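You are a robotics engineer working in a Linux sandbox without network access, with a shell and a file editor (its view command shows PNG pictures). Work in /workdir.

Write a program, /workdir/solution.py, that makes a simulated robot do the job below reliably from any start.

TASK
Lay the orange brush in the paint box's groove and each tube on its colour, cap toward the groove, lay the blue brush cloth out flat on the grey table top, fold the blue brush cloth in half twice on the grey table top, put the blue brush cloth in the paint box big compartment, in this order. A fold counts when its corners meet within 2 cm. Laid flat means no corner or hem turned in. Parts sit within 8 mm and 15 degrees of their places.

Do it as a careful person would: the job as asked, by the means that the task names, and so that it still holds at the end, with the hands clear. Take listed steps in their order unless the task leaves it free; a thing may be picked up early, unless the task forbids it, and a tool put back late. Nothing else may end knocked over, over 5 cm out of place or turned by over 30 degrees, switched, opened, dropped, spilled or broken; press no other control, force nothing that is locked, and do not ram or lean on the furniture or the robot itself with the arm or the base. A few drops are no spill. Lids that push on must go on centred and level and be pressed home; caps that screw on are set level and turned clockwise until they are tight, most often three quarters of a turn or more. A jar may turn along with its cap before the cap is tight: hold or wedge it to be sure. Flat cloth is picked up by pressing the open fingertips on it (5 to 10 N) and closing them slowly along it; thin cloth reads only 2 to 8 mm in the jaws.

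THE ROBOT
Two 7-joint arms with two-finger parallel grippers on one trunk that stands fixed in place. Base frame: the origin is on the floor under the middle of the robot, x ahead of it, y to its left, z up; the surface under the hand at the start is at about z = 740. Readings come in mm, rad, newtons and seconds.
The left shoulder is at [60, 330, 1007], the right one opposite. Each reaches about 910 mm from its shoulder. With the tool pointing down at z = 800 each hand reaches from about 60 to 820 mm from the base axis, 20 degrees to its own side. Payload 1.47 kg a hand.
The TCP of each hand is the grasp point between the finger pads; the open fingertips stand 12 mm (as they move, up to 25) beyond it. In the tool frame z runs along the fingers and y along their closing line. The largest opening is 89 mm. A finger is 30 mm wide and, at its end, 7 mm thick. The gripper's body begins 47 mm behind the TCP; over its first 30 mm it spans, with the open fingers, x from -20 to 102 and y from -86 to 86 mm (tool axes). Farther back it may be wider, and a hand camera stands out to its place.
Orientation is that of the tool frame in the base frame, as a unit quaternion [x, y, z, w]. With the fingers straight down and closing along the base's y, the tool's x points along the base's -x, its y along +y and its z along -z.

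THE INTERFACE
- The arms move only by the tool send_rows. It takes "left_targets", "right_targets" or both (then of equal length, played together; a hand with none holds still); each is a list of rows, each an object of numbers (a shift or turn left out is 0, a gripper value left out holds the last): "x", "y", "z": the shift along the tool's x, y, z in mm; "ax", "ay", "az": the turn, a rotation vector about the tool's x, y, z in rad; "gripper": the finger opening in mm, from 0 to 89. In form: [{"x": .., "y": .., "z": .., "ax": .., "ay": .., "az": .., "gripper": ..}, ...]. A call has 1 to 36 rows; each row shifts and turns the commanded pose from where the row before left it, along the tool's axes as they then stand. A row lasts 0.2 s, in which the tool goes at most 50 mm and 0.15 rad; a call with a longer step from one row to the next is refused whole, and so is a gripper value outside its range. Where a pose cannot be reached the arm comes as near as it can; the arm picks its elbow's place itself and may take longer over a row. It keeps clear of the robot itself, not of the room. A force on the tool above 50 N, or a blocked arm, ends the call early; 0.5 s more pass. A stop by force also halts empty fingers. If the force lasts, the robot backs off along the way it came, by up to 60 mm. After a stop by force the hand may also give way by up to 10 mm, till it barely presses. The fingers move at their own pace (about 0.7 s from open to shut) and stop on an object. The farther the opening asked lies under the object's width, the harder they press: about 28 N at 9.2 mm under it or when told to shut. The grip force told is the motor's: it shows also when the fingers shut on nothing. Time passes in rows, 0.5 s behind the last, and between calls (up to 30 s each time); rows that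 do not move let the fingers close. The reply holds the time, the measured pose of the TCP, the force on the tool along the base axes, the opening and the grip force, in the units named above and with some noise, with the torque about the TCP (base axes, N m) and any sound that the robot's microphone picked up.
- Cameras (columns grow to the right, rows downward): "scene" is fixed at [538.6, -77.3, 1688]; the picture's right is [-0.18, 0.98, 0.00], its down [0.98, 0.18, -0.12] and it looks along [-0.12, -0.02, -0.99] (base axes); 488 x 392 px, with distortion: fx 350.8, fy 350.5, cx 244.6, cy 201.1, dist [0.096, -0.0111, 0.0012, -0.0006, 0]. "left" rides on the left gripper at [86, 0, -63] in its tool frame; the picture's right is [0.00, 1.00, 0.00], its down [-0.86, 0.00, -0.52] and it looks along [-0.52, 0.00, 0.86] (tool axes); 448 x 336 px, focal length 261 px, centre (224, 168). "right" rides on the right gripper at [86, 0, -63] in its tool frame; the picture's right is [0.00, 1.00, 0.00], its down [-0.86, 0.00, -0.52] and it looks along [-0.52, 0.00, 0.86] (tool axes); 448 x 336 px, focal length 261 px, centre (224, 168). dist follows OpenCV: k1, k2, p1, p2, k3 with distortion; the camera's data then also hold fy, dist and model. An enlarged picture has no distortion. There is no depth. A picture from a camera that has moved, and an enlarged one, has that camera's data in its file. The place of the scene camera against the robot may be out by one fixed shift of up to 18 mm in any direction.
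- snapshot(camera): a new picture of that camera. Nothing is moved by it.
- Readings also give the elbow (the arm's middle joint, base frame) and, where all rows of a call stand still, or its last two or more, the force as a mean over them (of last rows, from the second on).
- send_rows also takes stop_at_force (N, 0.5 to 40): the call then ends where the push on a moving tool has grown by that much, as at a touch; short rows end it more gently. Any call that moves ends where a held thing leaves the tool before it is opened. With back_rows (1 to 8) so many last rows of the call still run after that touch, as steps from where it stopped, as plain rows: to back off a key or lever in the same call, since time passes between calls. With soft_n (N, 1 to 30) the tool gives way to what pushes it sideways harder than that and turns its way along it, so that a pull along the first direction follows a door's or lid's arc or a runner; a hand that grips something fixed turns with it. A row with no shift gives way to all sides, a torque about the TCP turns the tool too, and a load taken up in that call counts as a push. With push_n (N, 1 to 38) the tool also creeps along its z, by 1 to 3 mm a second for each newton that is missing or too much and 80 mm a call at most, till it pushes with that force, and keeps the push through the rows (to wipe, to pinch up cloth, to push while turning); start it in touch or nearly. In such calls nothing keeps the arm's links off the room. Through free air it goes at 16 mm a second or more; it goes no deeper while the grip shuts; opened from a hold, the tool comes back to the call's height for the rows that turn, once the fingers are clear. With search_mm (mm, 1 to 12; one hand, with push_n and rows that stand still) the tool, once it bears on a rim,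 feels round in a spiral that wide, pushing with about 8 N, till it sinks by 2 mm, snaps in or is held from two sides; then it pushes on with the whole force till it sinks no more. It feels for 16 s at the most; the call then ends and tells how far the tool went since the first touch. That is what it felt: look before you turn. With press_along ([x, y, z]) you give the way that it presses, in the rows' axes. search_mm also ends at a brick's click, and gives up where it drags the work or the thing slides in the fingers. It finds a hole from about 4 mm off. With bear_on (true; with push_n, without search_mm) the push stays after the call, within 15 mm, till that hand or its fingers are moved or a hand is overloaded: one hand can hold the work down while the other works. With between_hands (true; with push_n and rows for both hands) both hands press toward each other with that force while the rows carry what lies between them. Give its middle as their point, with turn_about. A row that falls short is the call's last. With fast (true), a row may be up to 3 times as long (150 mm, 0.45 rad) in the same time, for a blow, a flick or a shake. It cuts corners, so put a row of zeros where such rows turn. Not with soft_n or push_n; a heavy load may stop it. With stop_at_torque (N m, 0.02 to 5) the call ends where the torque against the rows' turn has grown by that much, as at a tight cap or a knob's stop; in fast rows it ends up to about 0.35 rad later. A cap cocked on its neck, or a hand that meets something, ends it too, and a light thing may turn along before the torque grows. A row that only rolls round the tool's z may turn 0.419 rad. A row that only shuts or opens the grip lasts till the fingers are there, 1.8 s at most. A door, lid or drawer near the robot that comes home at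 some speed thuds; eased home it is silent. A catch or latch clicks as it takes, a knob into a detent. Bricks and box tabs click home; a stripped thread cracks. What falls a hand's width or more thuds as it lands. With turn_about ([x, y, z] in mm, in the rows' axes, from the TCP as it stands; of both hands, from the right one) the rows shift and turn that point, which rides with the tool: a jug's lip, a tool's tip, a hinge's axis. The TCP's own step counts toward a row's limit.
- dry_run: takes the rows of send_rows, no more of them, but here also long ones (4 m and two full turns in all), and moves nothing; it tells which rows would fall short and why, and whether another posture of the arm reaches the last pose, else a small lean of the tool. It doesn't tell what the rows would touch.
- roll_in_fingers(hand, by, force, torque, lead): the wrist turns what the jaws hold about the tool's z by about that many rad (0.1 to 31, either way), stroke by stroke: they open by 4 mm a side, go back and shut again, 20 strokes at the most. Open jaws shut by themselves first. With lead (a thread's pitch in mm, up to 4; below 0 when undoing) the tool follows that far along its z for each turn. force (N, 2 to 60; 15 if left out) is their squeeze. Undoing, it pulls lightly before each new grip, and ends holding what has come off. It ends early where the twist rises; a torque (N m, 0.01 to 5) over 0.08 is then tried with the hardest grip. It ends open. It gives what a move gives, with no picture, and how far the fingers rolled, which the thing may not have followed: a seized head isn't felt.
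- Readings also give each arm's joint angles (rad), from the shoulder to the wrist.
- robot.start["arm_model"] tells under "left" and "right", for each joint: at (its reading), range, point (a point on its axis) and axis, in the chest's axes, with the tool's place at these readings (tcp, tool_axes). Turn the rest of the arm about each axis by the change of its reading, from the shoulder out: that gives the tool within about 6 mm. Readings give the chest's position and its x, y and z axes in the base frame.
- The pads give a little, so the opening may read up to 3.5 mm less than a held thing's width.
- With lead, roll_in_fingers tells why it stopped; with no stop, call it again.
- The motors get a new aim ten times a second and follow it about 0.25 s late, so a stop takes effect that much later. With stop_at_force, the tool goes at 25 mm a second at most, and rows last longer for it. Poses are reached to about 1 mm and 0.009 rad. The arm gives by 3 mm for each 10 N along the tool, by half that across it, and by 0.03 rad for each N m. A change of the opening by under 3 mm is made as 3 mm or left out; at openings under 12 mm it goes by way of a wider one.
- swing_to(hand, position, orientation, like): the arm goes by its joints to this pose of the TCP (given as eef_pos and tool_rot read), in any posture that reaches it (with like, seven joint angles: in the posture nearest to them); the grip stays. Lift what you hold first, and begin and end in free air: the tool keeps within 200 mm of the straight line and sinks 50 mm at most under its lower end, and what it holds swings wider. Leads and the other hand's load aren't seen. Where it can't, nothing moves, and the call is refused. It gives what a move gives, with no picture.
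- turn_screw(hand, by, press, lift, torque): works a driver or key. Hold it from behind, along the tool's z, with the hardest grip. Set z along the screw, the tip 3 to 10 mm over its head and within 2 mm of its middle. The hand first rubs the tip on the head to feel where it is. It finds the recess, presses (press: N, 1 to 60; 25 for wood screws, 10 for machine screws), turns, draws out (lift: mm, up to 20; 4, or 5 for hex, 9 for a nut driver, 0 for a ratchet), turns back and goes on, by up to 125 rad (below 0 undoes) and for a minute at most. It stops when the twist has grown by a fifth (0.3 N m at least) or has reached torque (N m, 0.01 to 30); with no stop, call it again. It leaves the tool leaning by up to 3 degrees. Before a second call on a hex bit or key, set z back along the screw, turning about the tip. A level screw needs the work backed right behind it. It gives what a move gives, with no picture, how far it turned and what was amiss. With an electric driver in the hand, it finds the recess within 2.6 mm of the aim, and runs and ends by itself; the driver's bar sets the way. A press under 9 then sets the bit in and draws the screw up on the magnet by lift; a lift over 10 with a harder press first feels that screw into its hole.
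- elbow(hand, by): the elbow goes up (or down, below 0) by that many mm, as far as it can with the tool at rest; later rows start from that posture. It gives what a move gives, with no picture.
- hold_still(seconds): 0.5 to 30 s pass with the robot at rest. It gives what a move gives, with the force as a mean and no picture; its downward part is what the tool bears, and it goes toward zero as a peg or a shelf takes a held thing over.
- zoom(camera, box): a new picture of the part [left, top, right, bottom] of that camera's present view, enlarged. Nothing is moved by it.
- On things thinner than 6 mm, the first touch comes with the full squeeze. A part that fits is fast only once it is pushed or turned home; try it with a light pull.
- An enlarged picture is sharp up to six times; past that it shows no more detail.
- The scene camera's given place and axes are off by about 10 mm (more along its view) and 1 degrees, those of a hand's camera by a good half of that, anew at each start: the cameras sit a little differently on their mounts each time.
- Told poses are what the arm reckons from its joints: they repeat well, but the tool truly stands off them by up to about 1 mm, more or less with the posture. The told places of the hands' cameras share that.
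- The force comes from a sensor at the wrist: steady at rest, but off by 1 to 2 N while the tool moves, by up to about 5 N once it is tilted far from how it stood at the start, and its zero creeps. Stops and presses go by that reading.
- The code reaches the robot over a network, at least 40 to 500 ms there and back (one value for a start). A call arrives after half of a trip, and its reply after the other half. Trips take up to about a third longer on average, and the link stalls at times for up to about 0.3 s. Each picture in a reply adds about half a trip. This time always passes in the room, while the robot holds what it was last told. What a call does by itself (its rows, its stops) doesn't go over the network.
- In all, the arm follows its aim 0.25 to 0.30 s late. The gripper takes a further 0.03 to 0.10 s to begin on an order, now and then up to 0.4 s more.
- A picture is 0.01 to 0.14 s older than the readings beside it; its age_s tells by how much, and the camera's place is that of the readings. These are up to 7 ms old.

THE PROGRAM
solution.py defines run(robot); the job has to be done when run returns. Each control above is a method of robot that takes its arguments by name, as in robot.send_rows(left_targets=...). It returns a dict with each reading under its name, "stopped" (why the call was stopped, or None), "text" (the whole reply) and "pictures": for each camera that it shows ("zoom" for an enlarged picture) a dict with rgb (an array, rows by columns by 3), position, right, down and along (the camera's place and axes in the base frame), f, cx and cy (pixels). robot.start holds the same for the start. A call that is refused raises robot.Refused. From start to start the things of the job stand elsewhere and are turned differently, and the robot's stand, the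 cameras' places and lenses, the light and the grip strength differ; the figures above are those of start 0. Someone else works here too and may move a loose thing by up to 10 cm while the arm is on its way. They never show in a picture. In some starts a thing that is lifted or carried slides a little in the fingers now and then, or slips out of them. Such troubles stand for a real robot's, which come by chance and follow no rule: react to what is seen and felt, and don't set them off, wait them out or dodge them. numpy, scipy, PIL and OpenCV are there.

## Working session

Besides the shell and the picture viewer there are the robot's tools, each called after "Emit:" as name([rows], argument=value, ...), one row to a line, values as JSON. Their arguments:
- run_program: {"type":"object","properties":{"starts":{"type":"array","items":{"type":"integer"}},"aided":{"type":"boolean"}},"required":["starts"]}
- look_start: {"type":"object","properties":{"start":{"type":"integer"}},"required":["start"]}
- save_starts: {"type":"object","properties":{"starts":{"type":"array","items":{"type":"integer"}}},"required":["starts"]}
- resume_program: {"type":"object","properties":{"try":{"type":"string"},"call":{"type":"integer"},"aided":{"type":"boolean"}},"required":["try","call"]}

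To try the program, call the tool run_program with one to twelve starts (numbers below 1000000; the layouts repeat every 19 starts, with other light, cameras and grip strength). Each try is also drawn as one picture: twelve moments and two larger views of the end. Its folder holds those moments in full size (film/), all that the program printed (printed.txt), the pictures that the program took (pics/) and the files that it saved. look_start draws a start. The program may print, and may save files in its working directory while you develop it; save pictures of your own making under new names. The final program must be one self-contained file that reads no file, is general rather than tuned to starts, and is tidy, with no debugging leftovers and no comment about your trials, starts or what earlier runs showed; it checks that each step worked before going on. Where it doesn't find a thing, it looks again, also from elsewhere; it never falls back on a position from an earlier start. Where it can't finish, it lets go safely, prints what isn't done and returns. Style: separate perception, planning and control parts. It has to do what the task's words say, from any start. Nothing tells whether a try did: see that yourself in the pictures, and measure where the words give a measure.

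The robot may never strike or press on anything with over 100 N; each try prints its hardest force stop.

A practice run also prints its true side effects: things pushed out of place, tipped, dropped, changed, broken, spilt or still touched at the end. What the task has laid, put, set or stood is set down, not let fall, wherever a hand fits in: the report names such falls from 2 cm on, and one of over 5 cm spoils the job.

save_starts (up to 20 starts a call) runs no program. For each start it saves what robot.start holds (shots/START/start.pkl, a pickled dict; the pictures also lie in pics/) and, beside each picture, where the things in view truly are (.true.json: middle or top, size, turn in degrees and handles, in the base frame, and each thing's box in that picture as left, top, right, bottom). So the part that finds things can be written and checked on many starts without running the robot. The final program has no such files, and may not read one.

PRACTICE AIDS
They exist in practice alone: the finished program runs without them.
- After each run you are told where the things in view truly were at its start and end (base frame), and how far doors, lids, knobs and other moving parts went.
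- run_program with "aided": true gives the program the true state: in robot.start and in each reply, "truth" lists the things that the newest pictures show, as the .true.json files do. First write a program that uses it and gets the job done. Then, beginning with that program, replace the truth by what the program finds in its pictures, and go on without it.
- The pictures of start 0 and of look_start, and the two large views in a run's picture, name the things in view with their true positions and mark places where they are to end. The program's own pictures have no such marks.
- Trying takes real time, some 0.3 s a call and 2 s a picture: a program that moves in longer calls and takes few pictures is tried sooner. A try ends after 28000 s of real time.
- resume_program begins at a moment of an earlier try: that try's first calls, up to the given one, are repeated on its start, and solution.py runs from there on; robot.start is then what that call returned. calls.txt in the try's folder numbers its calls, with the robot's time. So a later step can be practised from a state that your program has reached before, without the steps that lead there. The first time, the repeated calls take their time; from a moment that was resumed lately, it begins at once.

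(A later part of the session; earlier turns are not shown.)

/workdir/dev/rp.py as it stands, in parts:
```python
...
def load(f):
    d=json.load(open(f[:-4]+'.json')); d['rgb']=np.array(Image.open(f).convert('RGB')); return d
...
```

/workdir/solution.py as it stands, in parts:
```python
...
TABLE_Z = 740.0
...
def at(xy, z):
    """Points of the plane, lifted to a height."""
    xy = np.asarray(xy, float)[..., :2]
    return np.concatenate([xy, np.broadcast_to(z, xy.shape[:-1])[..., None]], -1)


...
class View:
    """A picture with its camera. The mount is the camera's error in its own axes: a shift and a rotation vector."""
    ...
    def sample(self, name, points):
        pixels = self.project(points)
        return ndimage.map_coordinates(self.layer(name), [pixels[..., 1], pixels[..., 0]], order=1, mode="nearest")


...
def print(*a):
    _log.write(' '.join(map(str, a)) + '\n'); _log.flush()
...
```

```bash
cd /workdir && cat src/b_view.py src/e_cloth.py
```

```text
# ======================================================================================================================
# Perception
# ======================================================================================================================

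# Hue and its tolerance in degrees, and the saturation at which the colour begins to count and counts fully.
HUES = {
    "red": (358, 14, 0.45, 0.6),
    "orange": (22, 12, 0.4, 0.58),
    "yellow": (48, 12, 0.45, 0.6),
    "green": (143, 30, 0.3, 0.5),
    "blue": (229, 18, 0.45, 0.6),
}


def ramp(values, low, high):
    return np.clip((values - low) / (high - low), 0.0, 1.0)


class View:
    """A picture with its camera. The mount is the camera's error in its own axes: a shift and a rotation vector."""

    def __init__(self, camera, pic, mount=np.zeros(6), balance=np.ones(3)):
        self.camera = camera
        self.pic = pic
        self.rgb = pic["rgb"].astype(np.float32) * np.float32(balance)
        self.layers = {}
        self.set_mount(mount)

    def set_mount(self, mount):
        told = np.array([self.pic["right"], self.pic["down"], self.pic["along"]], float)
        self.position = np.asarray(self.pic["position"], float) + mount[:3] @ told
        self.axes = Rotation.from_rotvec(mount[3:]).as_matrix() @ told

    def project(self, points):
        """Array indices (column, row) of points; those behind or far beside the camera land outside the picture."""
        local = (np.asarray(points, float) - self.position) @ self.axes.T
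        depth = np.maximum(local[..., 2], 1e-3)
        x, y = np.clip(local[..., 0] / depth, -2, 2), np.clip(local[..., 1] / depth, -2, 2)
        if "dist" in self.pic:
            k1, k2, p1, p2, k3 = self.pic["dist"]
            r = x * x + y * y
            x, y = x * k + 2 * p1 * x * y + p2 * (r + 2 * x * x), y * k + p1 * (r + 2 * y * y) + 2 * p2 * x * y
        f = self.pic["f"]
        return np.stack([self.pic["cx"] + f * x, self.pic["cy"] + self.pic.get("fy", f) * y], -1) - 0.5

    def sees(self, points):
        """Which points lie in the picture, and not where a hand's open fingers show."""
        pixels = self.project(points)
        inside = np.all((pixels >= 1) & (pixels <= np.array(self.rgb.shape[1::-1]) - 2), -1)
        if self.camera in HANDS:
            beside = abs(pixels[..., 0] - self.pic["cx"]) / self.pic["f"]
            below = (pixels[..., 1] - self.pic["cy"]) / self.pic["f"]
            inside &= (beside < 0.34) | (below < np.maximum(0.09, beside - 0.55))
        return inside

    @cached_property
    def hsv(self):
        return cv2.split(cv2.cvtColor(cv2.GaussianBlur(self.rgb, (0, 0), 0.6), cv2.COLOR_RGB2HSV))

    def layer(self, name):
        """One number a pixel: a channel, the log of the least one, red less green, or how well it has a colour."""
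        if name not in self.layers:
            self.layers[name] = self._make_layer(name).astype(np.float32)
        return self.layers[name]

    def _make_layer(self, name):
        if name in ("R", "G", "B"):
            return self.rgb[..., "RGB".index(name)]
        if name == "pale":
            return np.log(self.rgb.min(2) + 20)
        if name == "warm":
            return (self.rgb[..., 0] - self.rgb[..., 1]) / 100
        if name == "paint":
            return np.max([self.layer(colour) for colour in BRIGHT_COLOURS], 0)
        hue, saturation, value = self.hsv
        if name == "white":
            return ramp(-saturation, -0.2, -0.1) * ramp(value, 90, 140)
        if name == "black":
            return (ramp(-value, -110, -70) * ramp(-(self.rgb[..., 0] - self.rgb[..., 2]), -14, -5)
                    * ramp(-saturation, -0.6, -0.4))
        if name == "cloth":
            return (ramp(-abs(hue - 211), -22, -14) * ramp(saturation, 0.06, 0.3) * ramp(-saturation, -0.62, -0.52)
                    * ramp(value, 45, 70))
        middle, tolerance, low, high = HUES[name]
        return (ramp(-abs(wrap(hue - middle, 360)), -1.4 * tolerance, -0.7 * tolerance) * ramp(saturation, low, high)
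                * ramp(value, 25, 50))

    def sample(self, name, points):
        pixels = self.project(points)
        return ndimage.map_coordinates(self.layer(name), [pixels[..., 1], pixels[..., 0]], order=1, mode="nearest")


class Chart:
    """A square raster on a level plane, with rows along x and columns along y."""

    def __init__(self, centre, half, z, step):
        self.step = step
        self.origin = np.asarray(centre, float) - half
        steps = np.arange(0, 2 * half + step / 2, step)
        self.points = at(self.origin + grid(steps, steps), z).reshape(len(steps), len(steps), 3)

    def xy(self, cells):
        return self.origin + np.asarray(cells, float) * self.step


class Pattern:
    """What a thing looks like, as terms (layer, points high in it, points low in it, full contrast) in its frame."""

    def __init__(self, z, terms):
        self.z = z
        self.terms = terms

    def contrasts(self, view, place):
        """Each term's contrast as a share of the full one; NaN for a term that is mostly out of sight."""
        out = []
        for name, high, low, full in self.terms:
            points = place.to_base(np.vstack([high, low]))
            values, shown = (np.split(a, [len(high)]) for a in (view.sample(name, points), view.sees(points)))
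            means = [v[s].mean() if s.any() else 0.0 for v, s in zip(values, shown)]
            out.append((means[0] - means[1]) / full if all(3 * s.sum() >= len(s) for s in shown) else np.nan)
        return np.array(out)

    def score(self, view, place):
        return float(np.prod(np.tanh(np.fmax(self.contrasts(view, place), 0.0))))

    def candidates(self, view, centre, half, yaws, step, count):
        """The best few places on a raster round the centre, well apart from one another."""
        radius = math.ceil(max(np.linalg.norm(np.vstack(t[1:3])[:, :2], axis=1).max() for t in self.terms) / step) + 1
        chart = Chart(centre, half + radius * step, self.z, step)
        shown = view.sees(chart.points)
        if not shown.any():
            return []
        maps = {name: view.sample(name, chart.points) for name, *_ in self.terms}
        maps = {name: cv2.GaussianBlur(np.where(shown, m, np.median(m[shown])), (0, 0), 0.7)
                for name, m in maps.items()}
        inner = np.s_[radius:-radius, radius:-radius]
        scores = np.repeat(shown[inner][None], len(yaws), 0).astype(np.float32)
        for k, yaw in enumerate(yaws):
            for name, high, low, full in self.terms:
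                kernel = np.zeros((2 * radius + 1,) * 2, np.float32)
                for points, sign in ((high, 1.0), (low, -1.0)):
                    cells = np.rint(Place((0, 0), yaw).to_base(points[:, :2]) / step).astype(int) + radius
                    np.add.at(kernel, tuple(cells.T), sign / full / max(len(points), 1))
                scores[k] *= np.tanh(np.maximum(cv2.filter2D(maps[name], -1, kernel)[inner], 0.0))
        found = []
        while len(found) < count and scores.max() > 0:
            k, i, j = np.unravel_index(scores.argmax(), scores.shape)
            found.append(Place(chart.points[inner][i, j, :2], yaws[k]))
            alike = abs(wrap(np.asarray(yaws) - yaws[k])) < 0.5
            scores[alike, max(i - 8, 0):i + 9, max(j - 8, 0):j + 9] = 0
        return found

    def refine(self, view, place, lever=40.0):
        """The best place near a given one. A line beside the thing can pass for its edge, so it looks aside too."""
        shown = ~np.isnan(self.contrasts(view, place))

        def cost(p):
            return -np.prod(np.fmax(self.contrasts(view, place.moved(p[0], p[1], p[2] / lever))[shown], 0.02))

        def descend(p):
            simplex = p + np.vstack([np.zeros(3), 2.0 * np.eye(3)])
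            return optimize.minimize(cost, p, method="Nelder-Mead",
                                     options={"initial_simplex": simplex, "xatol": 0.1, "fatol": 1.0}).x

        p = descend(np.zeros(3))
        aside = min(range(-6, 7), key=lambda aside: cost(p + (0, aside, 0)))
        p = descend(p + (0, aside, 0)) if aside else p
        return place.moved(p[0], p[1], p[2] / lever)

    def find(self, view, centre, half, yaws, step, count=4):
        """Refined candidates with their scores, the best first."""
        places = [self.refine(view, place) for place in self.candidates(view, centre, half, yaws, step, count)]
        return sorted(((self.score(view, place), place) for place in places), key=lambda found: -found[0])


def turns(step_degrees, middle=0.0, spread=PI):
    return middle + np.arange(-spread, spread - 1e-6, math.radians(step_degrees))


NO_POINTS = np.zeros((0, 3))


# ---- The cloth ----

NEAR_LEFT, NEAR_RIGHT, FAR_RIGHT, FAR_LEFT = range(4)


class Cloth:
    """The cloth's outline from above. Its corners run near left, near right, far right, far left."""

    def __init__(self, rim, real, area):
        self.rim = rim[real]
        self.area = area
        self.whole = real.mean() > 0.97
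        rough = self._widest_quadrilateral(rim)
        self.corners = np.array([self._sharpen(rough, k) for k in range(4)])
        self.centre = self.corners.mean(0)

    @staticmethod
    def _widest_quadrilateral(rim):
        hull = cv2.convexHull(rim.astype(np.float32))[:, 0].astype(float)
        corners = np.array([hull[np.linalg.norm(hull - p, axis=1).argmin()]
                            for p in cv2.boxPoints(cv2.minAreaRect(hull.astype(np.float32)))])
        corners = corners[np.argsort([angle_of(c - corners.mean(0)) for c in corners])]
        for k in 2 * list(range(4)):
            corners[k] = hull[(hull @ left_of(corners[k - 1] - corners[(k + 1) % 4])).argmax()]
        sides = np.roll(corners, -1, 0) - corners
        return np.roll(corners, -int(np.argmin([unit(side)[1] for side in sides])), 0)

    def _sharpen(self, rough, k):
        """Where the two hems that lead to a corner would meet."""
        normals, offsets = [], []
        for other in (rough[k - 1], rough[(k + 1) % 4]):
            own = Place(rough[k], angle_of(other - rough[k])).to_own(self.rim)
            points = self.rim[(own[:, 0] > 15) & (own[:, 0] < 85) & (abs(own[:, 1]) < 0.8 * own[:, 0])
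                              & (abs(own[:, 1]) < 35)]
            if len(points) < 25:
                return rough[k]
            line = cv2.fitLine(points.astype(np.float32), cv2.DIST_HUBER, 1.0, 0.01, 0.01).ravel()
            normals.append(left_of(line[:2]))
            offsets.append(normals[-1] @ line[2:])
        corner = np.linalg.lstsq(normals, offsets, rcond=None)[0]
        return corner if distance(corner, rough[k]) < 40 else rough[k]

    def side(self, k):
        """From corner k to the next one."""
        return self.corners[(k + 1) % 4] - self.corners[k % 4]

    def middle(self, k):
        return self.corners[k] + self.side(k) / 2

    @property
    def lengths(self):
        return np.array([np.linalg.norm(self.side(k)) for k in range(4)])

    @property
    def gaps(self):
        """How far the cloth stays from each corner: much where one is turned in."""
        return np.linalg.norm(self.rim[:, None] - self.corners, axis=2).min(0)

    def inside(self, k, along_next, along_last):
        """The point that far from corner k along its two hems."""
        return self.corners[k] + along_next * unit(self.side(k)) - along_last * unit(self.side(k - 1))

    def is_flat(self):
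        """Whether the outline is the whole rectangle, with no corner or hem turned in."""
        return self.measures(0, 13) and self.gaps.max() < 12 and self.area > 0.93 * np.prod(CLOTH_SIDES)

    def measures(self, folds, slack=24):
        """Whether the outline has the sides that so many folds leave."""
        long, short = np.array(CLOTH_SIDES) / (2 if folds > 0 else 1, 2 if folds > 1 else 1)
        return self.whole and abs(self.lengths - (short, long, short, long)).max() < slack

    def lies_in(self, box):
        """Whether the outline keeps within the walls of the big compartment."""
        return np.all(abs(box.to_own(self.rim) - (COMPARTMENT_U, 0)) < COMPARTMENT_HALF + 16)

    def still_there(self, view, raised, slack=7.0):
        """Whether what another view shows of the outline lies where it did. Its edges may be raised by so much."""
        for k in range(4):
            inward = left_of(unit(self.side(k)))
            own = Place(self.corners[k], angle_of(self.side(k))).to_own(self.rim)
            hem = self.rim[(own[:, 0] > 20) & (own[:, 0] < self.lengths[k] - 20) & (abs(own[:, 1]) < 15)]
            hem = hem[np.linalg.norm(hem - view.position[:2], axis=1) < 1.2 * (view.position[2] - TABLE_Z)]
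            inner, outer = (np.array([at(hem + way * inward, TABLE_Z + up) for up in (1, raised)])
                            for way in (slack, -slack))
            shown = np.all(view.sees(inner) & view.sees(outer), 0)
            contrast = view.sample("cloth", inner).max(0) - view.sample("cloth", outer).min(0)
            if shown.sum() > 30 and contrast[shown].mean() < 0.4:
                return False
        return True


def find_cloth(view, centre, half, z=TABLE_Z + 1):
    """The largest patch of the cloth's colour within half of the centre, or None."""
    chart = Chart(centre, half, z, max(1.0, half / 400))
    shown = view.sees(chart.points)
    mask = ((view.sample("cloth", chart.points) > 0.5) & shown).astype(np.uint8)
    for operation, mm in ((cv2.MORPH_OPEN, 3), (cv2.MORPH_CLOSE, 13)):
        size = 2 * int(mm / 2 / chart.step) + 1
        mask = cv2.morphologyEx(mask, operation, cv2.getStructuringElement(cv2.MORPH_ELLIPSE, (size, size)))
    contours = cv2.findContours(mask, cv2.RETR_EXTERNAL, cv2.CHAIN_APPROX_NONE)[0]
    contour = max(contours, key=cv2.contourArea, default=None)
    area = 0.0 if contour is None else cv2.contourArea(contour) * chart.step ** 2
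    if area < 0.1 * np.prod(CLOTH_SIDES):
        return None
    cells = contour[:, 0, ::-1]
    real = ndimage.binary_erosion(shown, iterations=3)[tuple(cells.T)]
    return Cloth(chart.xy(cells), real, area) if real.any() else None


class Eyes:
    """The cameras, with what has been learnt of their mounts and their colour casts."""

    def __init__(self, robot):
        self.robot = robot
        self.mounts = {camera: np.zeros(6) for camera in HANDS + ("scene",)}
        self.balances = {camera: np.ones(3) for camera in self.mounts}

    def view(self, camera, pic):
        return View(camera, pic, self.mounts[camera], self.balances[camera])

    def look(self, camera):
        return self.view(camera, self.robot.snapshot(camera=camera)["pictures"][camera])

    def balanced(self, view, box):
        """Takes the camera's colour cast from the table round the box, and gives the view without it."""
        self.balances[view.camera] = self.balances[view.camera] * grey_balance(view, box)
        return self.view(view.camera, view.pic)
```

View /workdir/v/a.png

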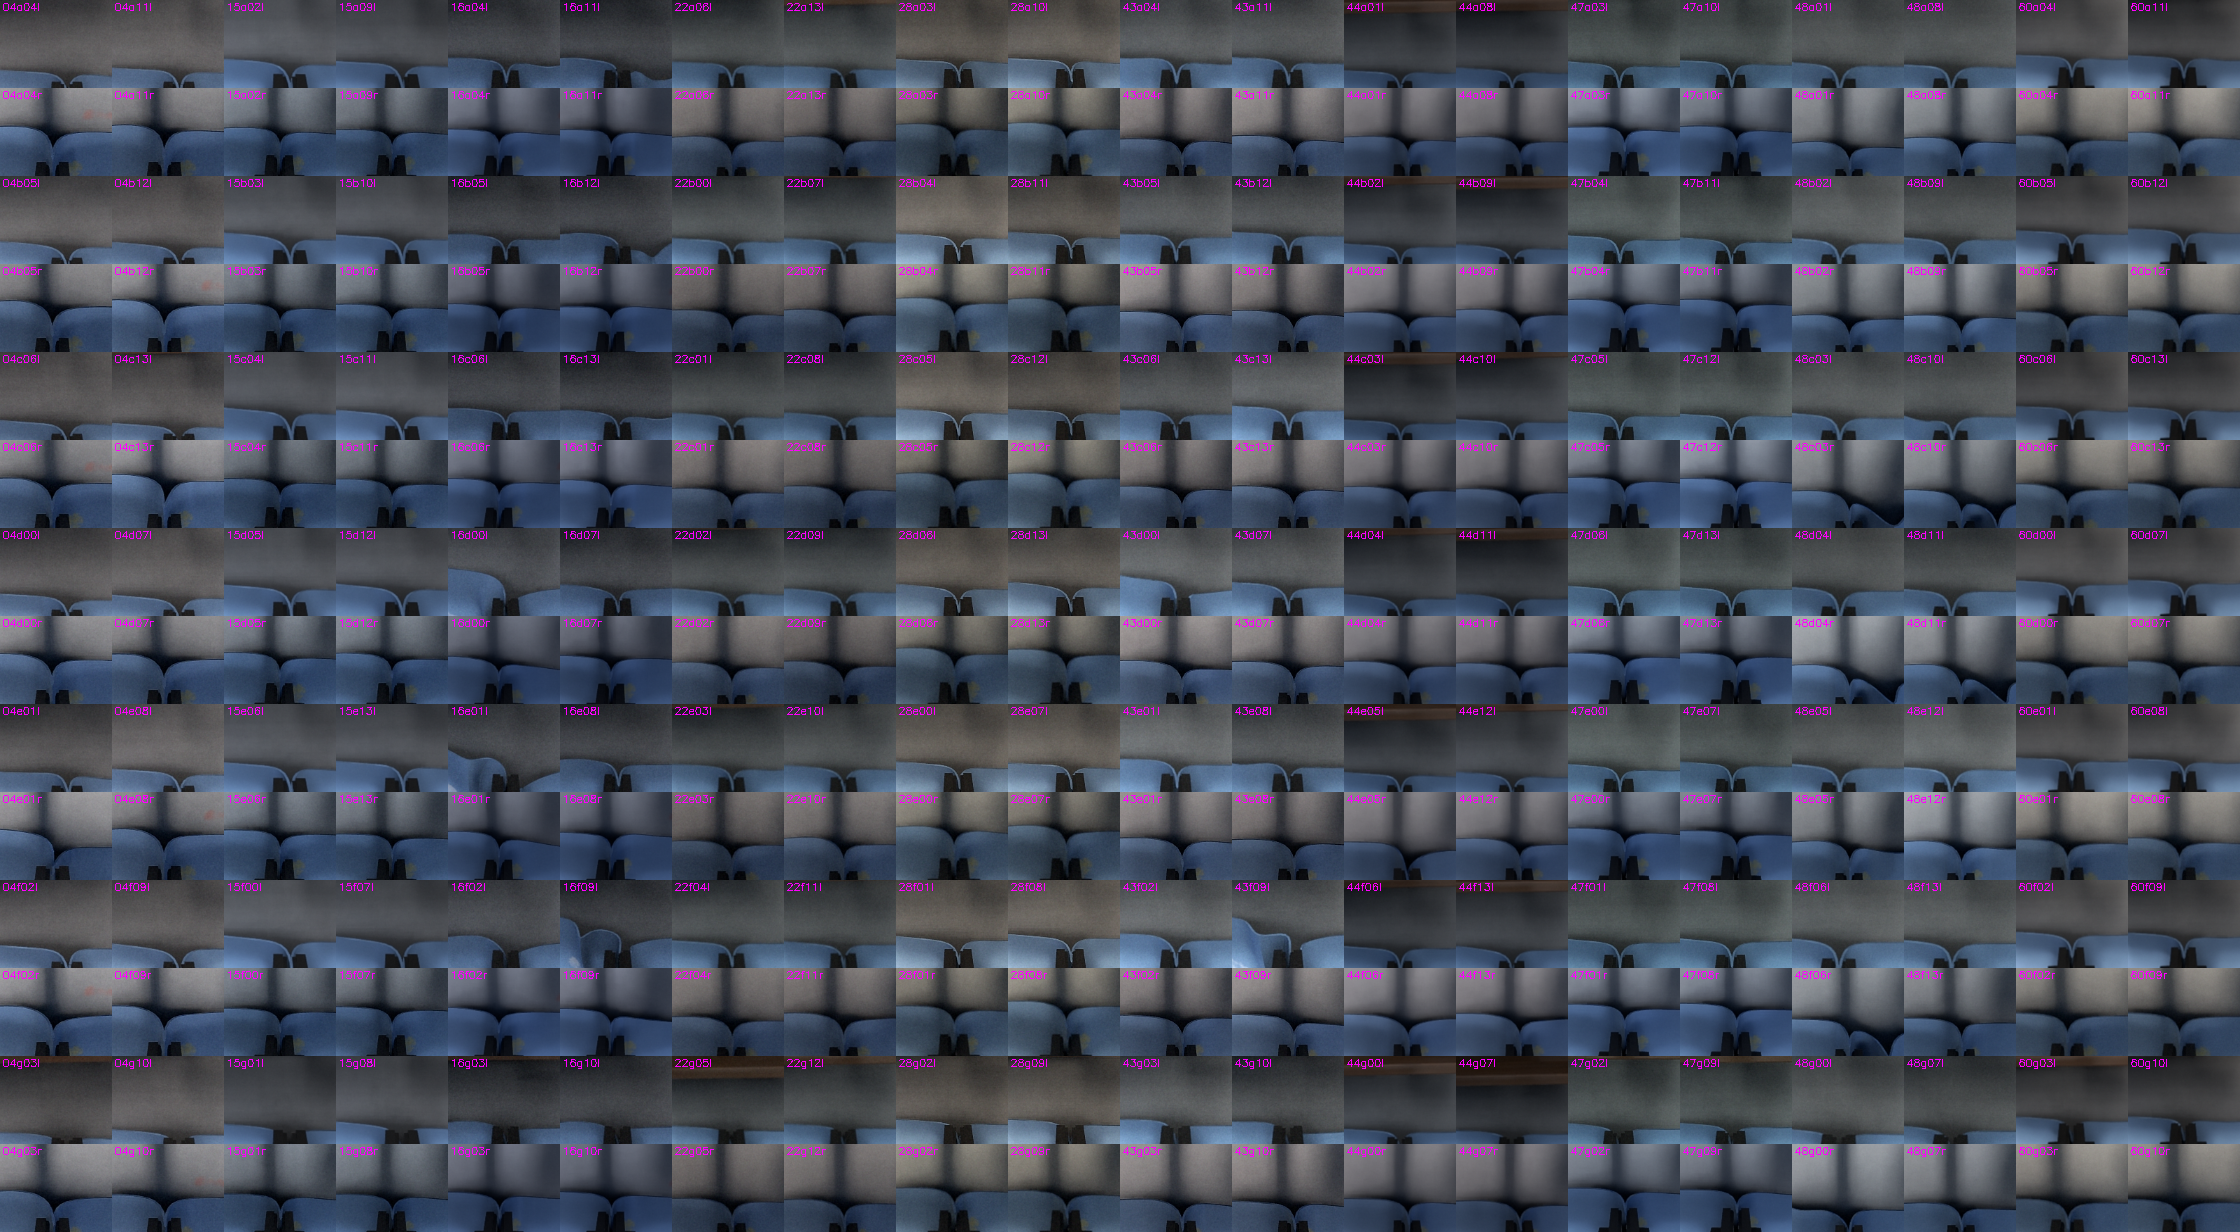

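```bash
cd /workdir && dev/build.sh final >/dev/null 2>&1; cat dev/build.sh; cat > dev/hem.py <<'EOF'
import sys,glob,pickle,re,numpy as np
sys.path.insert(0,'/workdir')
from solution import *
rows=[]
for d in sorted(glob.glob(f'runs/{sys.argv[1]}_*')):
    res={l.split('RES ')[1].split()[0]:l.split('RES ')[1].split() for l in open(d+'/log.txt') if 'RES ' in l}
    for f in sorted(glob.glob(d+'/hem_*.pk')):
        t=f.split('hem_')[1][:-3]; D=pickle.load(open(f,'rb')); hand='left' if t[-1]=='l' else 'right'
        v=View(hand,D['pic'],D['mount'],D['balance'])
        S=np.array([-55,-45,-35,-25,-18,18,25,35,45,55.]); T=np.arange(-25,60,1.0)
        prof=[]
        for s in S:
            pts=at(D['held']+s*D['ahead']+T[:,None]*D['out'],TABLE_Z+8)
            c=v.sample('cloth',pts)>0.5
            prof.append(T[c].max() if c.any() else -26)
        prof=np.array(prof); asym=abs(prof-prof[::-1])[:5]
        r=res[t[:3]]; off=int(r[5 if hand=='left' else 6])
        rows.append((asym[1:4].max(),d[-3:],t,off,prof.astype(int)))
rows.sort(key=lambda r:-r[0])
for r in rows[:36]: print(*r)
print(np.percentile([r[0] for r in rows],[10,50,75,90]))
for r in rows[-3:]: print(*r)
EOF
python dev/hem.py 065
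```

```text
#!/bin/bash
# build.sh [extra files]: solution.py = src + wrapper + extras ; build.sh final: src alone
cd /workdir
if [ "$1" = final ]; then cat src/*.py > solution.py; else cat src/*.py dev/wrap.py "$@" > solution.py; fi
python -c "import ast;ast.parse(open('/workdir/solution.py').read())" && wc -l solution.py
34.0 328 g09r -4 [24 25 25 26 25 21 55 59 59 59]
34.0 343 g03r -5 [23 24 25 25 25 21 20 59 52 19]
34.0 343 g10r -7 [25 26 25 25 24 22 59 59 20 20]
34.0 347 g09r -4 [26 26 26 25 25 23 59 57 21 21]
34.0 348 g07r -1 [24 25 25 26 25 20 50 59 20 20]
32.0 328 g02r -2 [26 26 27 27 27 24 24 59 23 22]
32.0 347 g02r -4 [26 27 27 27 26 24 24 59 23 23]
29.0 348 c10r -28 [28 29 30 30 30 14  4 59 21 24]
29.0 348 f06r -25 [29 30 30 29 29 14  5 59 21 23]
28.0 315 a02r 0 [30 31 31 32 32 29 29 59 26 27]
28.0 315 f07r 0 [30 31 31 31 30 28 28 59 27 27]
28.0 343 a11r -4 [30 30 31 32 32 28 28 59 49 25]
28.0 343 b05r -2 [30 30 31 31 30 29 28 59 28 28]
28.0 343 c13r -3 [30 31 32 32 31 29 28 59 59 26]
28.0 344 f06r -3 [31 31 31 31 30 27 28 59 28 28]
28.0 348 a01r -2 [29 30 31 32 32 27 27 59 26 25]
28.0 348 a08r -3 [29 30 31 32 32 28 28 59 27 27]
28.0 348 c03r -19 [30 30 31 32 32 14  8 59 17 21]
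28.0 348 f13r -7 [31 31 31 31 30 27 59 59 27 27]
27.0 322 a06r 0 [31 32 32 33 33 30 30 29 59 59]
27.0 322 e03r -1 [30 31 32 32 32 28 29 28 58 27]
27.0 322 e10r 0 [31 32 33 34 34 29 29 29 59 57]
27.0 328 f08r -2 [31 32 32 33 33 29 29 59 28 29]
27.0 343 e01r -5 [31 31 32 32 32 29 29 59 27 28]
27.0 343 f02r -4 [30 30 30 29 29 27 52 57 26 26]
27.0 343 f09r -3 [29 30 30 29 29 23 22 57 20 44]
27.0 347 a03r -3 [31 32 32 32 32 30 59 58 29 29]
27.0 347 c12r -2 [31 31 32 32 32 30 30 59 29 29]
27.0 347 e07r -2 [31 32 32 32 31 29 59 59 28 27]
27.0 348 b02r -1 [30 31 32 32 33 28 28 59 27 27]
27.0 348 b09r -4 [31 31 32 33 33 30 55 59 29 29]
27.0 348 d04r -21 [30 31 32 33 32 14 25 59 20 23]
27.0 348 d11r -20 [30 31 32 32 32 14 53 59 21 23]
27.0 348 e12r -5 [31 32 32 33 33 28 27 59 27 29]
26.0 315 d05r 1 [31 32 33 33 32 29 29 59 28 28]
26.0 315 e06r 0 [31 32 32 33 32 29 29 58 28 28]
[ 3.  5. 19. 27.]
2.0 348 f06l 7 [20 19 19 18 18 19 20 20 21 21]
1.0 316 c06l 1 [21 20 20 19 19 20 20 20 20 21]
1.0 348 c10l 4 [20 19 19 19 19 16 19 20 20 20]
```

```bash
cd /workdir && python - <<'EOF'
s=open('dev/hem.py').read()
s=s.replace("""            c=v.sample('cloth',pts)>0.5
            prof.append(T[c].max() if c.any() else -26)""","""            c=v.sample('cloth',pts)
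            prof.append(T[np.argmax(np.cumsum(c-0.6))])""").replace("np.arange(-25,60,1.0)","np.arange(0,50,1.0)")
open('dev/hem.py','w').write(s)
EOF
python dev/hem.py 065
```

```text
32.0 348 c03r -19 [30 30 31 32 32  0  0  4 17 21]
26.0 348 c10r -28 [28 29 30 30 29  0  4 17 21 24]
26.0 348 d04r -21 [30 31 32 32 32 14  6 15 20 22]
25.0 348 d11r -20 [30 31 32 32 32 14  7 17 20 22]
24.0 348 f06r -25 [29 30 30 29 29  0  5 16 20 23]
20.0 316 b12l 6 [18 15 11  0  4 20 20 19 18 21]
18.0 316 e01l -15 [16 14 11  6  2 22 22 29 32 34]
17.0 316 a11l 3 [11  7  4  4  9 20 21 21 20 23]
16.0 316 d00l -6 [19 18 17 15 13 30 31 32 33 34]
16.0 316 f09l -28 [20 19 18 16 14 22 18 33 35 37]
13.0 343 f09l -14 [18 17 16 15 13 16 25 29 30 31]
12.0 304 e01r 4 [31 31 31 31 30 19 20 20 19 19]
11.0 316 e01r -4 [28 29 30 30 30 23 22 20 18 17]
11.0 316 f09r 0 [27 28 29 28 27 20 19 18 17 16]
11.0 343 d00l -4 [17 16 14 13 12 22 23 25 26 27]
10.0 316 d00r -5 [28 28 29 29 28 22 21 20 18 17]
10.0 348 e05r -5 [31 32 33 33 34 26 24 23 25 27]
9.0 343 f09r -3 [29 29 30 29 29 23 22 21 20 19]
9.0 343 g10l 0 [ 7  6  5  4  4 13 13 13 14 14]
8.0 316 f02l 3 [17 16 15 13 10 21 21 20 19 21]
7.0 304 e01l 5 [14 14 15 15 16 20 20 20 21 21]
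7.0 343 d00r -1 [30 31 31 32 31 25 25 25 24 23]
7.0 344 e05r 2 [30 30 30 30 30 22 23 24 24 24]
6.0 304 f02r -3 [29 29 30 30 30 23 24 25 25 27]
6.0 316 a04l 4 [19 17 15 15 17 20 21 21 21 22]
6.0 316 c13l 4 [19 17 15 15 16 20 21 21 21 21]
6.0 316 g03l 1 [11 10 10  9  9 14 15 14 12 14]
6.0 316 g03r -4 [23 23 24 23 22 20 19 18 18 18]
6.0 328 e00l 3 [16 15 14 14 15 18 19 20 21 21]
6.0 343 g03r -5 [23 24 24 25 25 21 20 19 18 18]
6.0 343 g10r -7 [25 26 25 25 24 22 21 20 20 20]
6.0 347 e00r -2 [32 33 34 33 33 30 30 28 28 28]
6.0 348 e12r -5 [31 32 32 33 33 28 27 26 27 28]
6.0 348 g07r -1 [24 25 25 26 25 20 20 19 19 20]
5.0 304 d00r -2 [28 29 30 31 31 27 26 26 25 24]
5.0 304 f09r 0 [28 29 29 29 29 24 25 25 24 24]
[3. 4. 5. 6.]
2.0 348 f06l 7 [20 19 18 18 18 19 19 20 21 21]
1.0 316 c06l 1 [21 20 19 19 19 19 20 20 19 21]
1.0 348 c10l 4 [20 19 19 19 19 16 19 20 20 20]
```

```bash
cd /workdir && cat dev/wrap.py && sed -n 1,40p runs/065_start316/log.txt | cut -c1-220
```

```text
# ---------------- development wrapper ----------------
import pickle, sys, traceback, time
np.set_printoptions(precision=1, suppress=True, linewidth=220)
_log = open('log.txt', 'w')
def print(*a):
    _log.write(' '.join(map(str, a)) + '\n'); _log.flush()
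def _stack():
    f = sys._getframe(2); names = []
    while f and len(names) < 6:
        if not f.f_code.co_name.startswith(('_', '<')): names.append(f.f_code.co_name)
        f = f.f_back
    return names
class Spy:
    def __init__(s, r): s.r = r; s.start = r.start; s.Refused = r.Refused; s.n = 0; s.truth = None; s.t = 0
    def __getattr__(s, name):
        def call(**kw):
            r = getattr(s.r, name)(**kw); s.n += 1; st = _stack(); s.t = r.get('time_s', s.t)
            if name in ('snapshot', 'zoom'):
                pic = r['pictures']['zoom' if name == 'zoom' else kw['camera']]; s.truth = r.get('truth')
                tag = '-'.join([n for n in st if n not in ('look', 'look_down', 'look_round', 'run', 'main', 'call')][:3])
                pickle.dump(dict(pic=pic, truth=s.truth, mounts=JOB[0].eyes.mounts, balances=JOB[0].eyes.balances), open(f"p{s.n:03d}_{kw['camera']}_{tag}.pkl", 'wb'))
                print(f'[{s.n}] PIC', kw['camera'], tag)
            elif name == 'send_rows':
                hs = [h for h in HANDS if h + '_targets' in kw]
                print(f"[{s.n}] t={s.t} {'/'.join(st[1:4])}", *[f"{h[0]} {r[h+'_eef_pos']} F={r[h+'_wrist_force']} o={r[h+'_opening']} j={np.round(r[h+'_joint angles'][:3],1)}" for h in hs])
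                if r['stopped']: print('   STOP', r['stopped'][:140])
                for l in r['text'].split('\n'):
                    if 'short' in l or 'sound' in l.lower(): print('   SHORT', l[:200])
            else: print(f'[{s.n}] SWING', name, kw.get('hand'), st[1:5], r[kw['hand'] + '_joint angles'], r['stopped'])
            return r
        return call
JOB = []; SPY = []
_init = Job.__init__
def _job_init(self, robot):
    _init(self, robot); JOB.append(self)
Job.__init__ = _job_init
def _true(name):
    for t in SPY[0].truth or []:
        if t['name'] == name: return t
_fc = find_cloth
def find_cloth(view, *a, **k):
    c = _fc(view, *a, **k); t = _true('blue brush cloth')
    if c is not None:
        print('CLOTH', c.corners.round().astype(int).tolist(), 'len', c.lengths, 'gaps', c.gaps, 'area', round(c.area / np.prod(CLOTH_SIDES), 3), c.whole)
    if t:
        C = np.array(t['own_corners'])
        print('TRUE ', C.astype(int).tolist(), t['top_z'], t['lies_open'], {f'{i}{j}': (round(distance(C[i, :2], C[j, :2])), round(distance(C[i], C[j]))) for i in range(4) for j in range(i + 1, 4) if distance(C[i], C[j]) < 100})
    return c
_cal = calibrate
def calibrate(*a):
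    r = _cal(*a); print('CAL', r[0].xy, round(math.degrees(r[0].yaw), 2), round(r[2], 2)); return r
_hc = Arms.has_cloth
def _has(self, p):
    for h in p: print('PINCH', h, 0, self.opening(h))
    return _hc(self, p)
Arms.has_cloth = _has
_st = Cloth.still_there
def _still(self, v, *a, **k):
    r = _st(self, v, *a, **k)
    if not r: print('NOTE not still there', v.camera)
    return r
Cloth.still_there = _still
_cp = confirm_part
def confirm_part(v, n, p):
    r = _cp(v, n, p)
    if r is None: print('NOTE unconfirmed', n)
    return r
_sl = Job.see_layout
def _see_layout(self, *a, **k):
    L = _sl(self, *a, **k); out = []
    for n, p in self.parts.items():
        t = _true('orange brush' if n == BRUSH else n + ' small tube')
        out.append(f"{n}:{p.xy.round().astype(int).tolist()},{math.degrees(wrap(p.yaw)):.0f}" + (f" e{(p.xy - t['centre'][:2]).round().astype(int).tolist()}" if t else ''))
    print('LAYOUT', self.box.xy, f'{math.degrees(self.box.yaw):.1f}', ' '.join(out).replace(', ', ','))
    return L
Job.see_layout = _see_layout
_run = run
def run(robot):
    spy = Spy(robot); SPY.append(spy)
    try: globals().get('experiment', _run)(spy)
    except Exception: print('CRASH', traceback.format_exc())
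    print('END t', spy.t)
[1] t=3.5 move/travel/rest l [330.3, 560.6, 1000.1] F=[0.3, -0.2, -0.1] o=88.9 j=[ 0.5 -0.8 -0.9] r [329.2, -560.7, 999.3] F=[0.0, 0.3, 0.1] o=88.9 j=[ 0.  -0.5 -0.6]
[2] PIC scene search_box-survey-experiment
[3] t=16.8 move/travel/look_down r [339.2, 176.5, 1071.3] F=[0.0, -0.3, 0.3] o=88.9 j=[-0.8 -0.8  1.5]
[4] PIC right approach_box-survey-experiment
[5] t=22.9 move/travel/survey r [365.0, 149.4, 897.8] F=[0.4, -0.5, 0.2] o=88.9 j=[-1.4 -0.4  2.2]
[6] PIC right survey-experiment
[7] t=27.8 move/travel/rest r [329.2, -560.8, 999.7] F=[0.1, 0.0, -0.1] o=88.9 j=[-2.3  1.2  2.2]
[8] t=29.1 move/go/rise r [329.3, -560.4, 999.8] F=[0.1, -0.2, 0.1] o=88.9 j=[-2.3  1.2  2.2]
[9] SWING swing_to right ['travel', 'rest', 'look_down', 'approach_box'] [-0.293, -0.443, -0.353, 2.344, -0.161, 1.22, -2.128] None
[10] t=34.3 move/go/unwind r [330.4, -560.4, 1000.1] F=[-0.1, 0.1, -0.3] o=88.9 j=[-0.3 -0.4 -0.4]
[11] t=39.1 move/travel/look_down l [359.9, 176.7, 1071.1] F=[0.0, -0.1, -0.1] o=88.9 j=[ 0.1 -1.   0.4]
[12] PIC left approach_box-survey-experiment
[13] t=45.1 move/travel/survey l [360.5, 186.2, 897.5] F=[0.0, -0.1, 0.0] o=88.9 j=[ 0.6 -0.5 -0.3]
[14] PIC left survey-experiment
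[15] t=49.6 move/travel/survey l [329.3, 179.0, 866.8] F=[0.2, -0.1, 0.0] o=88.9 j=[ 0.3 -0.4  0.2]
[16] PIC left survey-experiment
[17] t=54.2 move/travel/survey l [359.9, 169.8, 897.4] F=[0.1, -0.1, -0.2] o=88.9 j=[-0.1 -0.3  0.6]
[18] PIC left survey-experiment
CAL [436.8 180. ] 0.19 0.71
[19] t=59.5 move/travel/look_down l [596.3, 159.6, 1160.9] F=[-0.3, 0.1, 0.3] o=88.9 j=[ 0.  -0.1  0.3]
[20] PIC left see_cloth-uncover-experiment
CLOTH [[557, 304], [536, 3], [898, -31], [911, 273]] len [301.6 363.8 304.  355.4] gaps [9.2 4.4 3.2 2.9] area 0.951 True
TRUE  [[560, 292, 754], [538, 4, 741], [897, -32, 741], [912, 270, 741]] 770.0 1.0 {}
[21] t=64.7 move/travel/hover l [680.4, 247.8, 863.8] F=[0.2, 0.0, -0.1] o=88.9 j=[-0.   0.6  0.2] r [687.5, 34.6, 866.3] F=[0.0, -0.5, 0.4] o=88.9 j=[0.4 1.  0.2]
[22] PIC left reach_cloth-slide_cloth-uncover
[23] PIC right reach_cloth-slide_cloth-uncover
[24] t=67.1 move/slide/slide_cloth l [680.2, 247.2, 798.4] F=[0.1, -0.2, 0.1] o=0.0 j=[-0.   0.7  0.2] r [686.2, 34.2, 802.4] F=[0.2, 0.0, 1.0] o=0.0 j=[0.5 1.1 0.2]
[25] t=68.6 move/slide/slide_cloth l [680.5, 247.5, 767.9] F=[0.0, 0.3, 0.5] o=0.0 j=[-0.   0.8  0.2] r [687.1, 33.1, 768.8] F=[0.3, -0.3, 0.9] o=0.0 j=[0.5 1.2 0.2]
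[26] t=70.2 grip/slide/slide_cloth l [680.6, 247.6, 765.0] F=[-1.8, 0.0, 6.4] o=0.0 j=[-0.   0.8  0.2] r [688.4, 33.7, 766.3] F=[0.6, -0.4, 4.3] o=0.0 j=[0.5 1.2 0.2]
[27] t=73.4 move/slide/slide_cloth l [785.7, 189.5, 766.0] F=[-1.0, 1.0, 3.5] o=0.0 j=[0.1 1.2 0.2] r [806.9, -31.4, 769.9] F=[-0.3, -0.6, 1.3] o=0.0 j=[0.3 1.2 0.1]
[28] t=75.1 move/slide/slide_cloth l [784.8, 188.9, 862.4] F=[0.0, -0.2, 0.3] o=0.0 j=[0.1 1.  0.2] r [807.1, -31.2, 864.7] F=[0.5, -0.1, 1.2] o=0.0 j=[0.3 1.1 0.2]
[29] t=79.9 move/travel/rest r [328.7, -558.7, 1000.9] F=[0.2, -0.4, 0.6] o=88.9 j=[-0.4 -0.4 -0.2]
[30] t=82.9 move/travel/look_down l [639.2, 66.8, 1161.5] F=[-0.2, 0.0, 0.1] o=88.9 j=[0.3 0.2 0.2]
[31] PIC left see_cloth-uncover-experiment
CLOTH [[653, 227], [670, -78], [955, -40], [896, 253]] len [305.3 287.6 298.9 244.6] gaps [ 5.1  3.2 14.6  2.1] area 0.723 True
TRUE  [[655, 224, 741], [671, -79, 741], [949, -31, 719], [897, 251, 741]] 767.0 0.77 {}
[32] t=84.9 move/travel/look_down l [639.8, 90.5, 1160.8] F=[0.0, -0.3, -0.1] o=88.9 j=[0.3 0.2 0.2]
[33] PIC left see_cloth-lay_flat-experiment
CLOTH [[653, 226], [671, -78], [954, -40], [896, 254]] len [305.3 285.7 299.1 244.7] gaps [ 5.   3.2 13.7  3.4] area 0.722 True
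TRUE  [[655, 224, 741], [671, -79, 741], [949, -31, 719], [897, 251, 741]] 767.0 0.77 {}
```

```bash
cd /workdir && for s in 316 348 304 360; do grep -E "CLOTH|TRUE|grip/try|RES" runs/065_start$s/log.txt | sed -n 9,15p | cut -c1-200; echo; done
```

```text
[51] t=128.8 grip/try_pinch/experiment l [462.3, -26.1, 762.9] F=[-1.2, 1.2, 5.2] o=56.6 j=[ 0.8  0.5 -0.1] r [460.8, -279.9, 763.4] F=[-1.8, 0.0, 6.2] o=56.6 j=[-0.   0.2  0.1]
[52] t=137.1 grip/try_pinch/experiment l [462.6, -27.3, 766.4] F=[0.1, -1.1, 4.2] o=5.9 j=[ 0.8  0.5 -0.1] r [460.6, -280.0, 766.3] F=[0.7, 0.3, 4.4] o=2.3 j=[-0.   0.2  0.1]
RES d00 dt8.3 5.9>2.3 2.3>2.3 off -6 -5 lat 18 16 1 3 x 461
CLOTH [[319, 16], [299, -288], [620, -303], [614, 2]] len [304.8 321.1 305.1 295.3] gaps [3.7 3.  2.6 3.1] area 0.826 True
TRUE  [[320, 16, 741], [301, -287, 741], [620, -301, 741], [615, 1, 741]] 759.0 0.88 {}
CLOTH [[318, 15], [303, -288], [664, -307], [665, -6]] len [304.1 361.9 300.5 347.5] gaps [3.4 2.7 2.8 2.3] area 0.943 True
TRUE  [[320, 14, 741], [304, -289, 741], [664, -305, 741], [666, -7, 741]] 749.0 1.0 {}

[52] t=123.5 grip/try_pinch/experiment l [464.9, -16.9, 763.9] F=[-1.9, 1.2, 7.0] o=56.4 j=[0.6 0.5 0.1] r [465.6, -285.4, 763.3] F=[-2.5, -0.2, 8.8] o=56.4 j=[-0.   0.2  0.1]
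[53] t=128.2 grip/try_pinch/experiment l [465.7, -18.3, 766.8] F=[0.1, -0.6, 7.2] o=2.4 j=[0.6 0.5 0.1] r [465.9, -284.7, 766.4] F=[-1.9, 0.3, 8.4] o=2.4 j=[-0.   0.2  0.1]
RES g00 dt4.7 2.4>2.4 2.4>2.4 off 5 0 lat 2 -2 -4 -3 x 464
CLOTH [[301, 1], [306, -302], [619, -307], [620, -2]] len [303.3 312.3 304.9 319. ] gaps [4.8 3.7 2.9 2.3] area 0.84 True
TRUE  [[301, -1, 741], [306, -303, 741], [617, -307, 741], [620, -4, 741]] 764.0 0.9 {}
CLOTH [[302, 1], [306, -301], [667, -303], [664, 1]] len [302.3 360.8 304.  361.9] gaps [4.1 3.5 4.1 2.5] area 0.958 True
TRUE  [[302, -1, 741], [306, -303, 741], [664, -302, 741], [663, -2, 741]] 745.0 1.0 {}

[50] t=114.5 grip/try_pinch/experiment l [445.1, -123.8, 763.8] F=[-1.3, 1.3, 4.9] o=56.0 j=[0.5 0.7 0.4] r [445.0, -380.2, 763.2] F=[-1.7, 0.4, 6.6] o=56.4 j=[-0.3  0.2  0.2]
[51] t=119.5 grip/try_pinch/experiment l [445.3, -125.1, 766.5] F=[0.5, -1.3, 4.6] o=2.4 j=[0.5 0.7 0.4] r [444.9, -380.3, 766.2] F=[-1.6, 0.1, 4.8] o=2.4 j=[-0.3  0.1  0.2]
RES d00 dt5.0 2.4>2.4 2.4>2.4 off 3 -2 lat 1 -1 2 3 x 444
CLOTH [[285, -97], [287, -401], [608, -405], [600, -99]] len [303.8 321.  305.7 314.6] gaps [4.1 2.5 3.2 3.1] area 0.852 True
TRUE  [[286, -98, 741], [285, -401, 741], [605, -406, 741], [600, -102, 741]] 768.0 0.91 {}
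CLOTH [[285, -97], [286, -402], [644, -404], [645, -102]] len [305.8 357.9 302.5 360.1] gaps [4.7 3.4 1.9 4.5] area 0.956 True
TRUE  [[286, -98, 741], [285, -401, 741], [642, -405, 741], [643, -105, 741]] 748.0 1.0 {}

CLOTH [[283, -50], [283, -353], [646, -360], [646, -53]] len [303.6 362.8 307.  362.5] gaps [3.6 4.1 3.5 2.9] area 0.974 True
TRUE  [[283, -49, 741], [281, -350, 741], [645, -357, 741], [646, -53, 741]] 743.0 1.0 {}
[52] t=116.6 grip/try_pinch/experiment l [465.9, -75.7, 764.0] F=[-1.2, 1.1, 6.2] o=56.4 j=[ 0.9  0.6 -0.1] r [464.9, -332.2, 762.8] F=[-1.3, 0.1, 5.9] o=56.4 j=[-0.1  0.2  0.1]
[53] t=121.2 grip/try_pinch/experiment l [466.3, -76.7, 767.1] F=[-0.2, 0.4, 4.9] o=2.4 j=[ 0.9  0.6 -0.1] r [465.1, -332.1, 765.9] F=[-0.6, 1.1, 4.9] o=2.4 j=[-0.1  0.2  0.1]
RES d00 dt4.6 2.4>2.4 2.4>2.4 off 6 -1 lat 0 -2 3 2 x 464
CLOTH [[305, -50], [306, -355], [627, -357], [620, -50]] len [305.  320.7 307.1 315.7] gaps [4.9 3.4 2.5 3.7] area 0.853 True
TRUE  [[305, -49, 741], [304, -352, 741], [625, -354, 741], [620, -51, 741]] 767.0 0.92 {}
```

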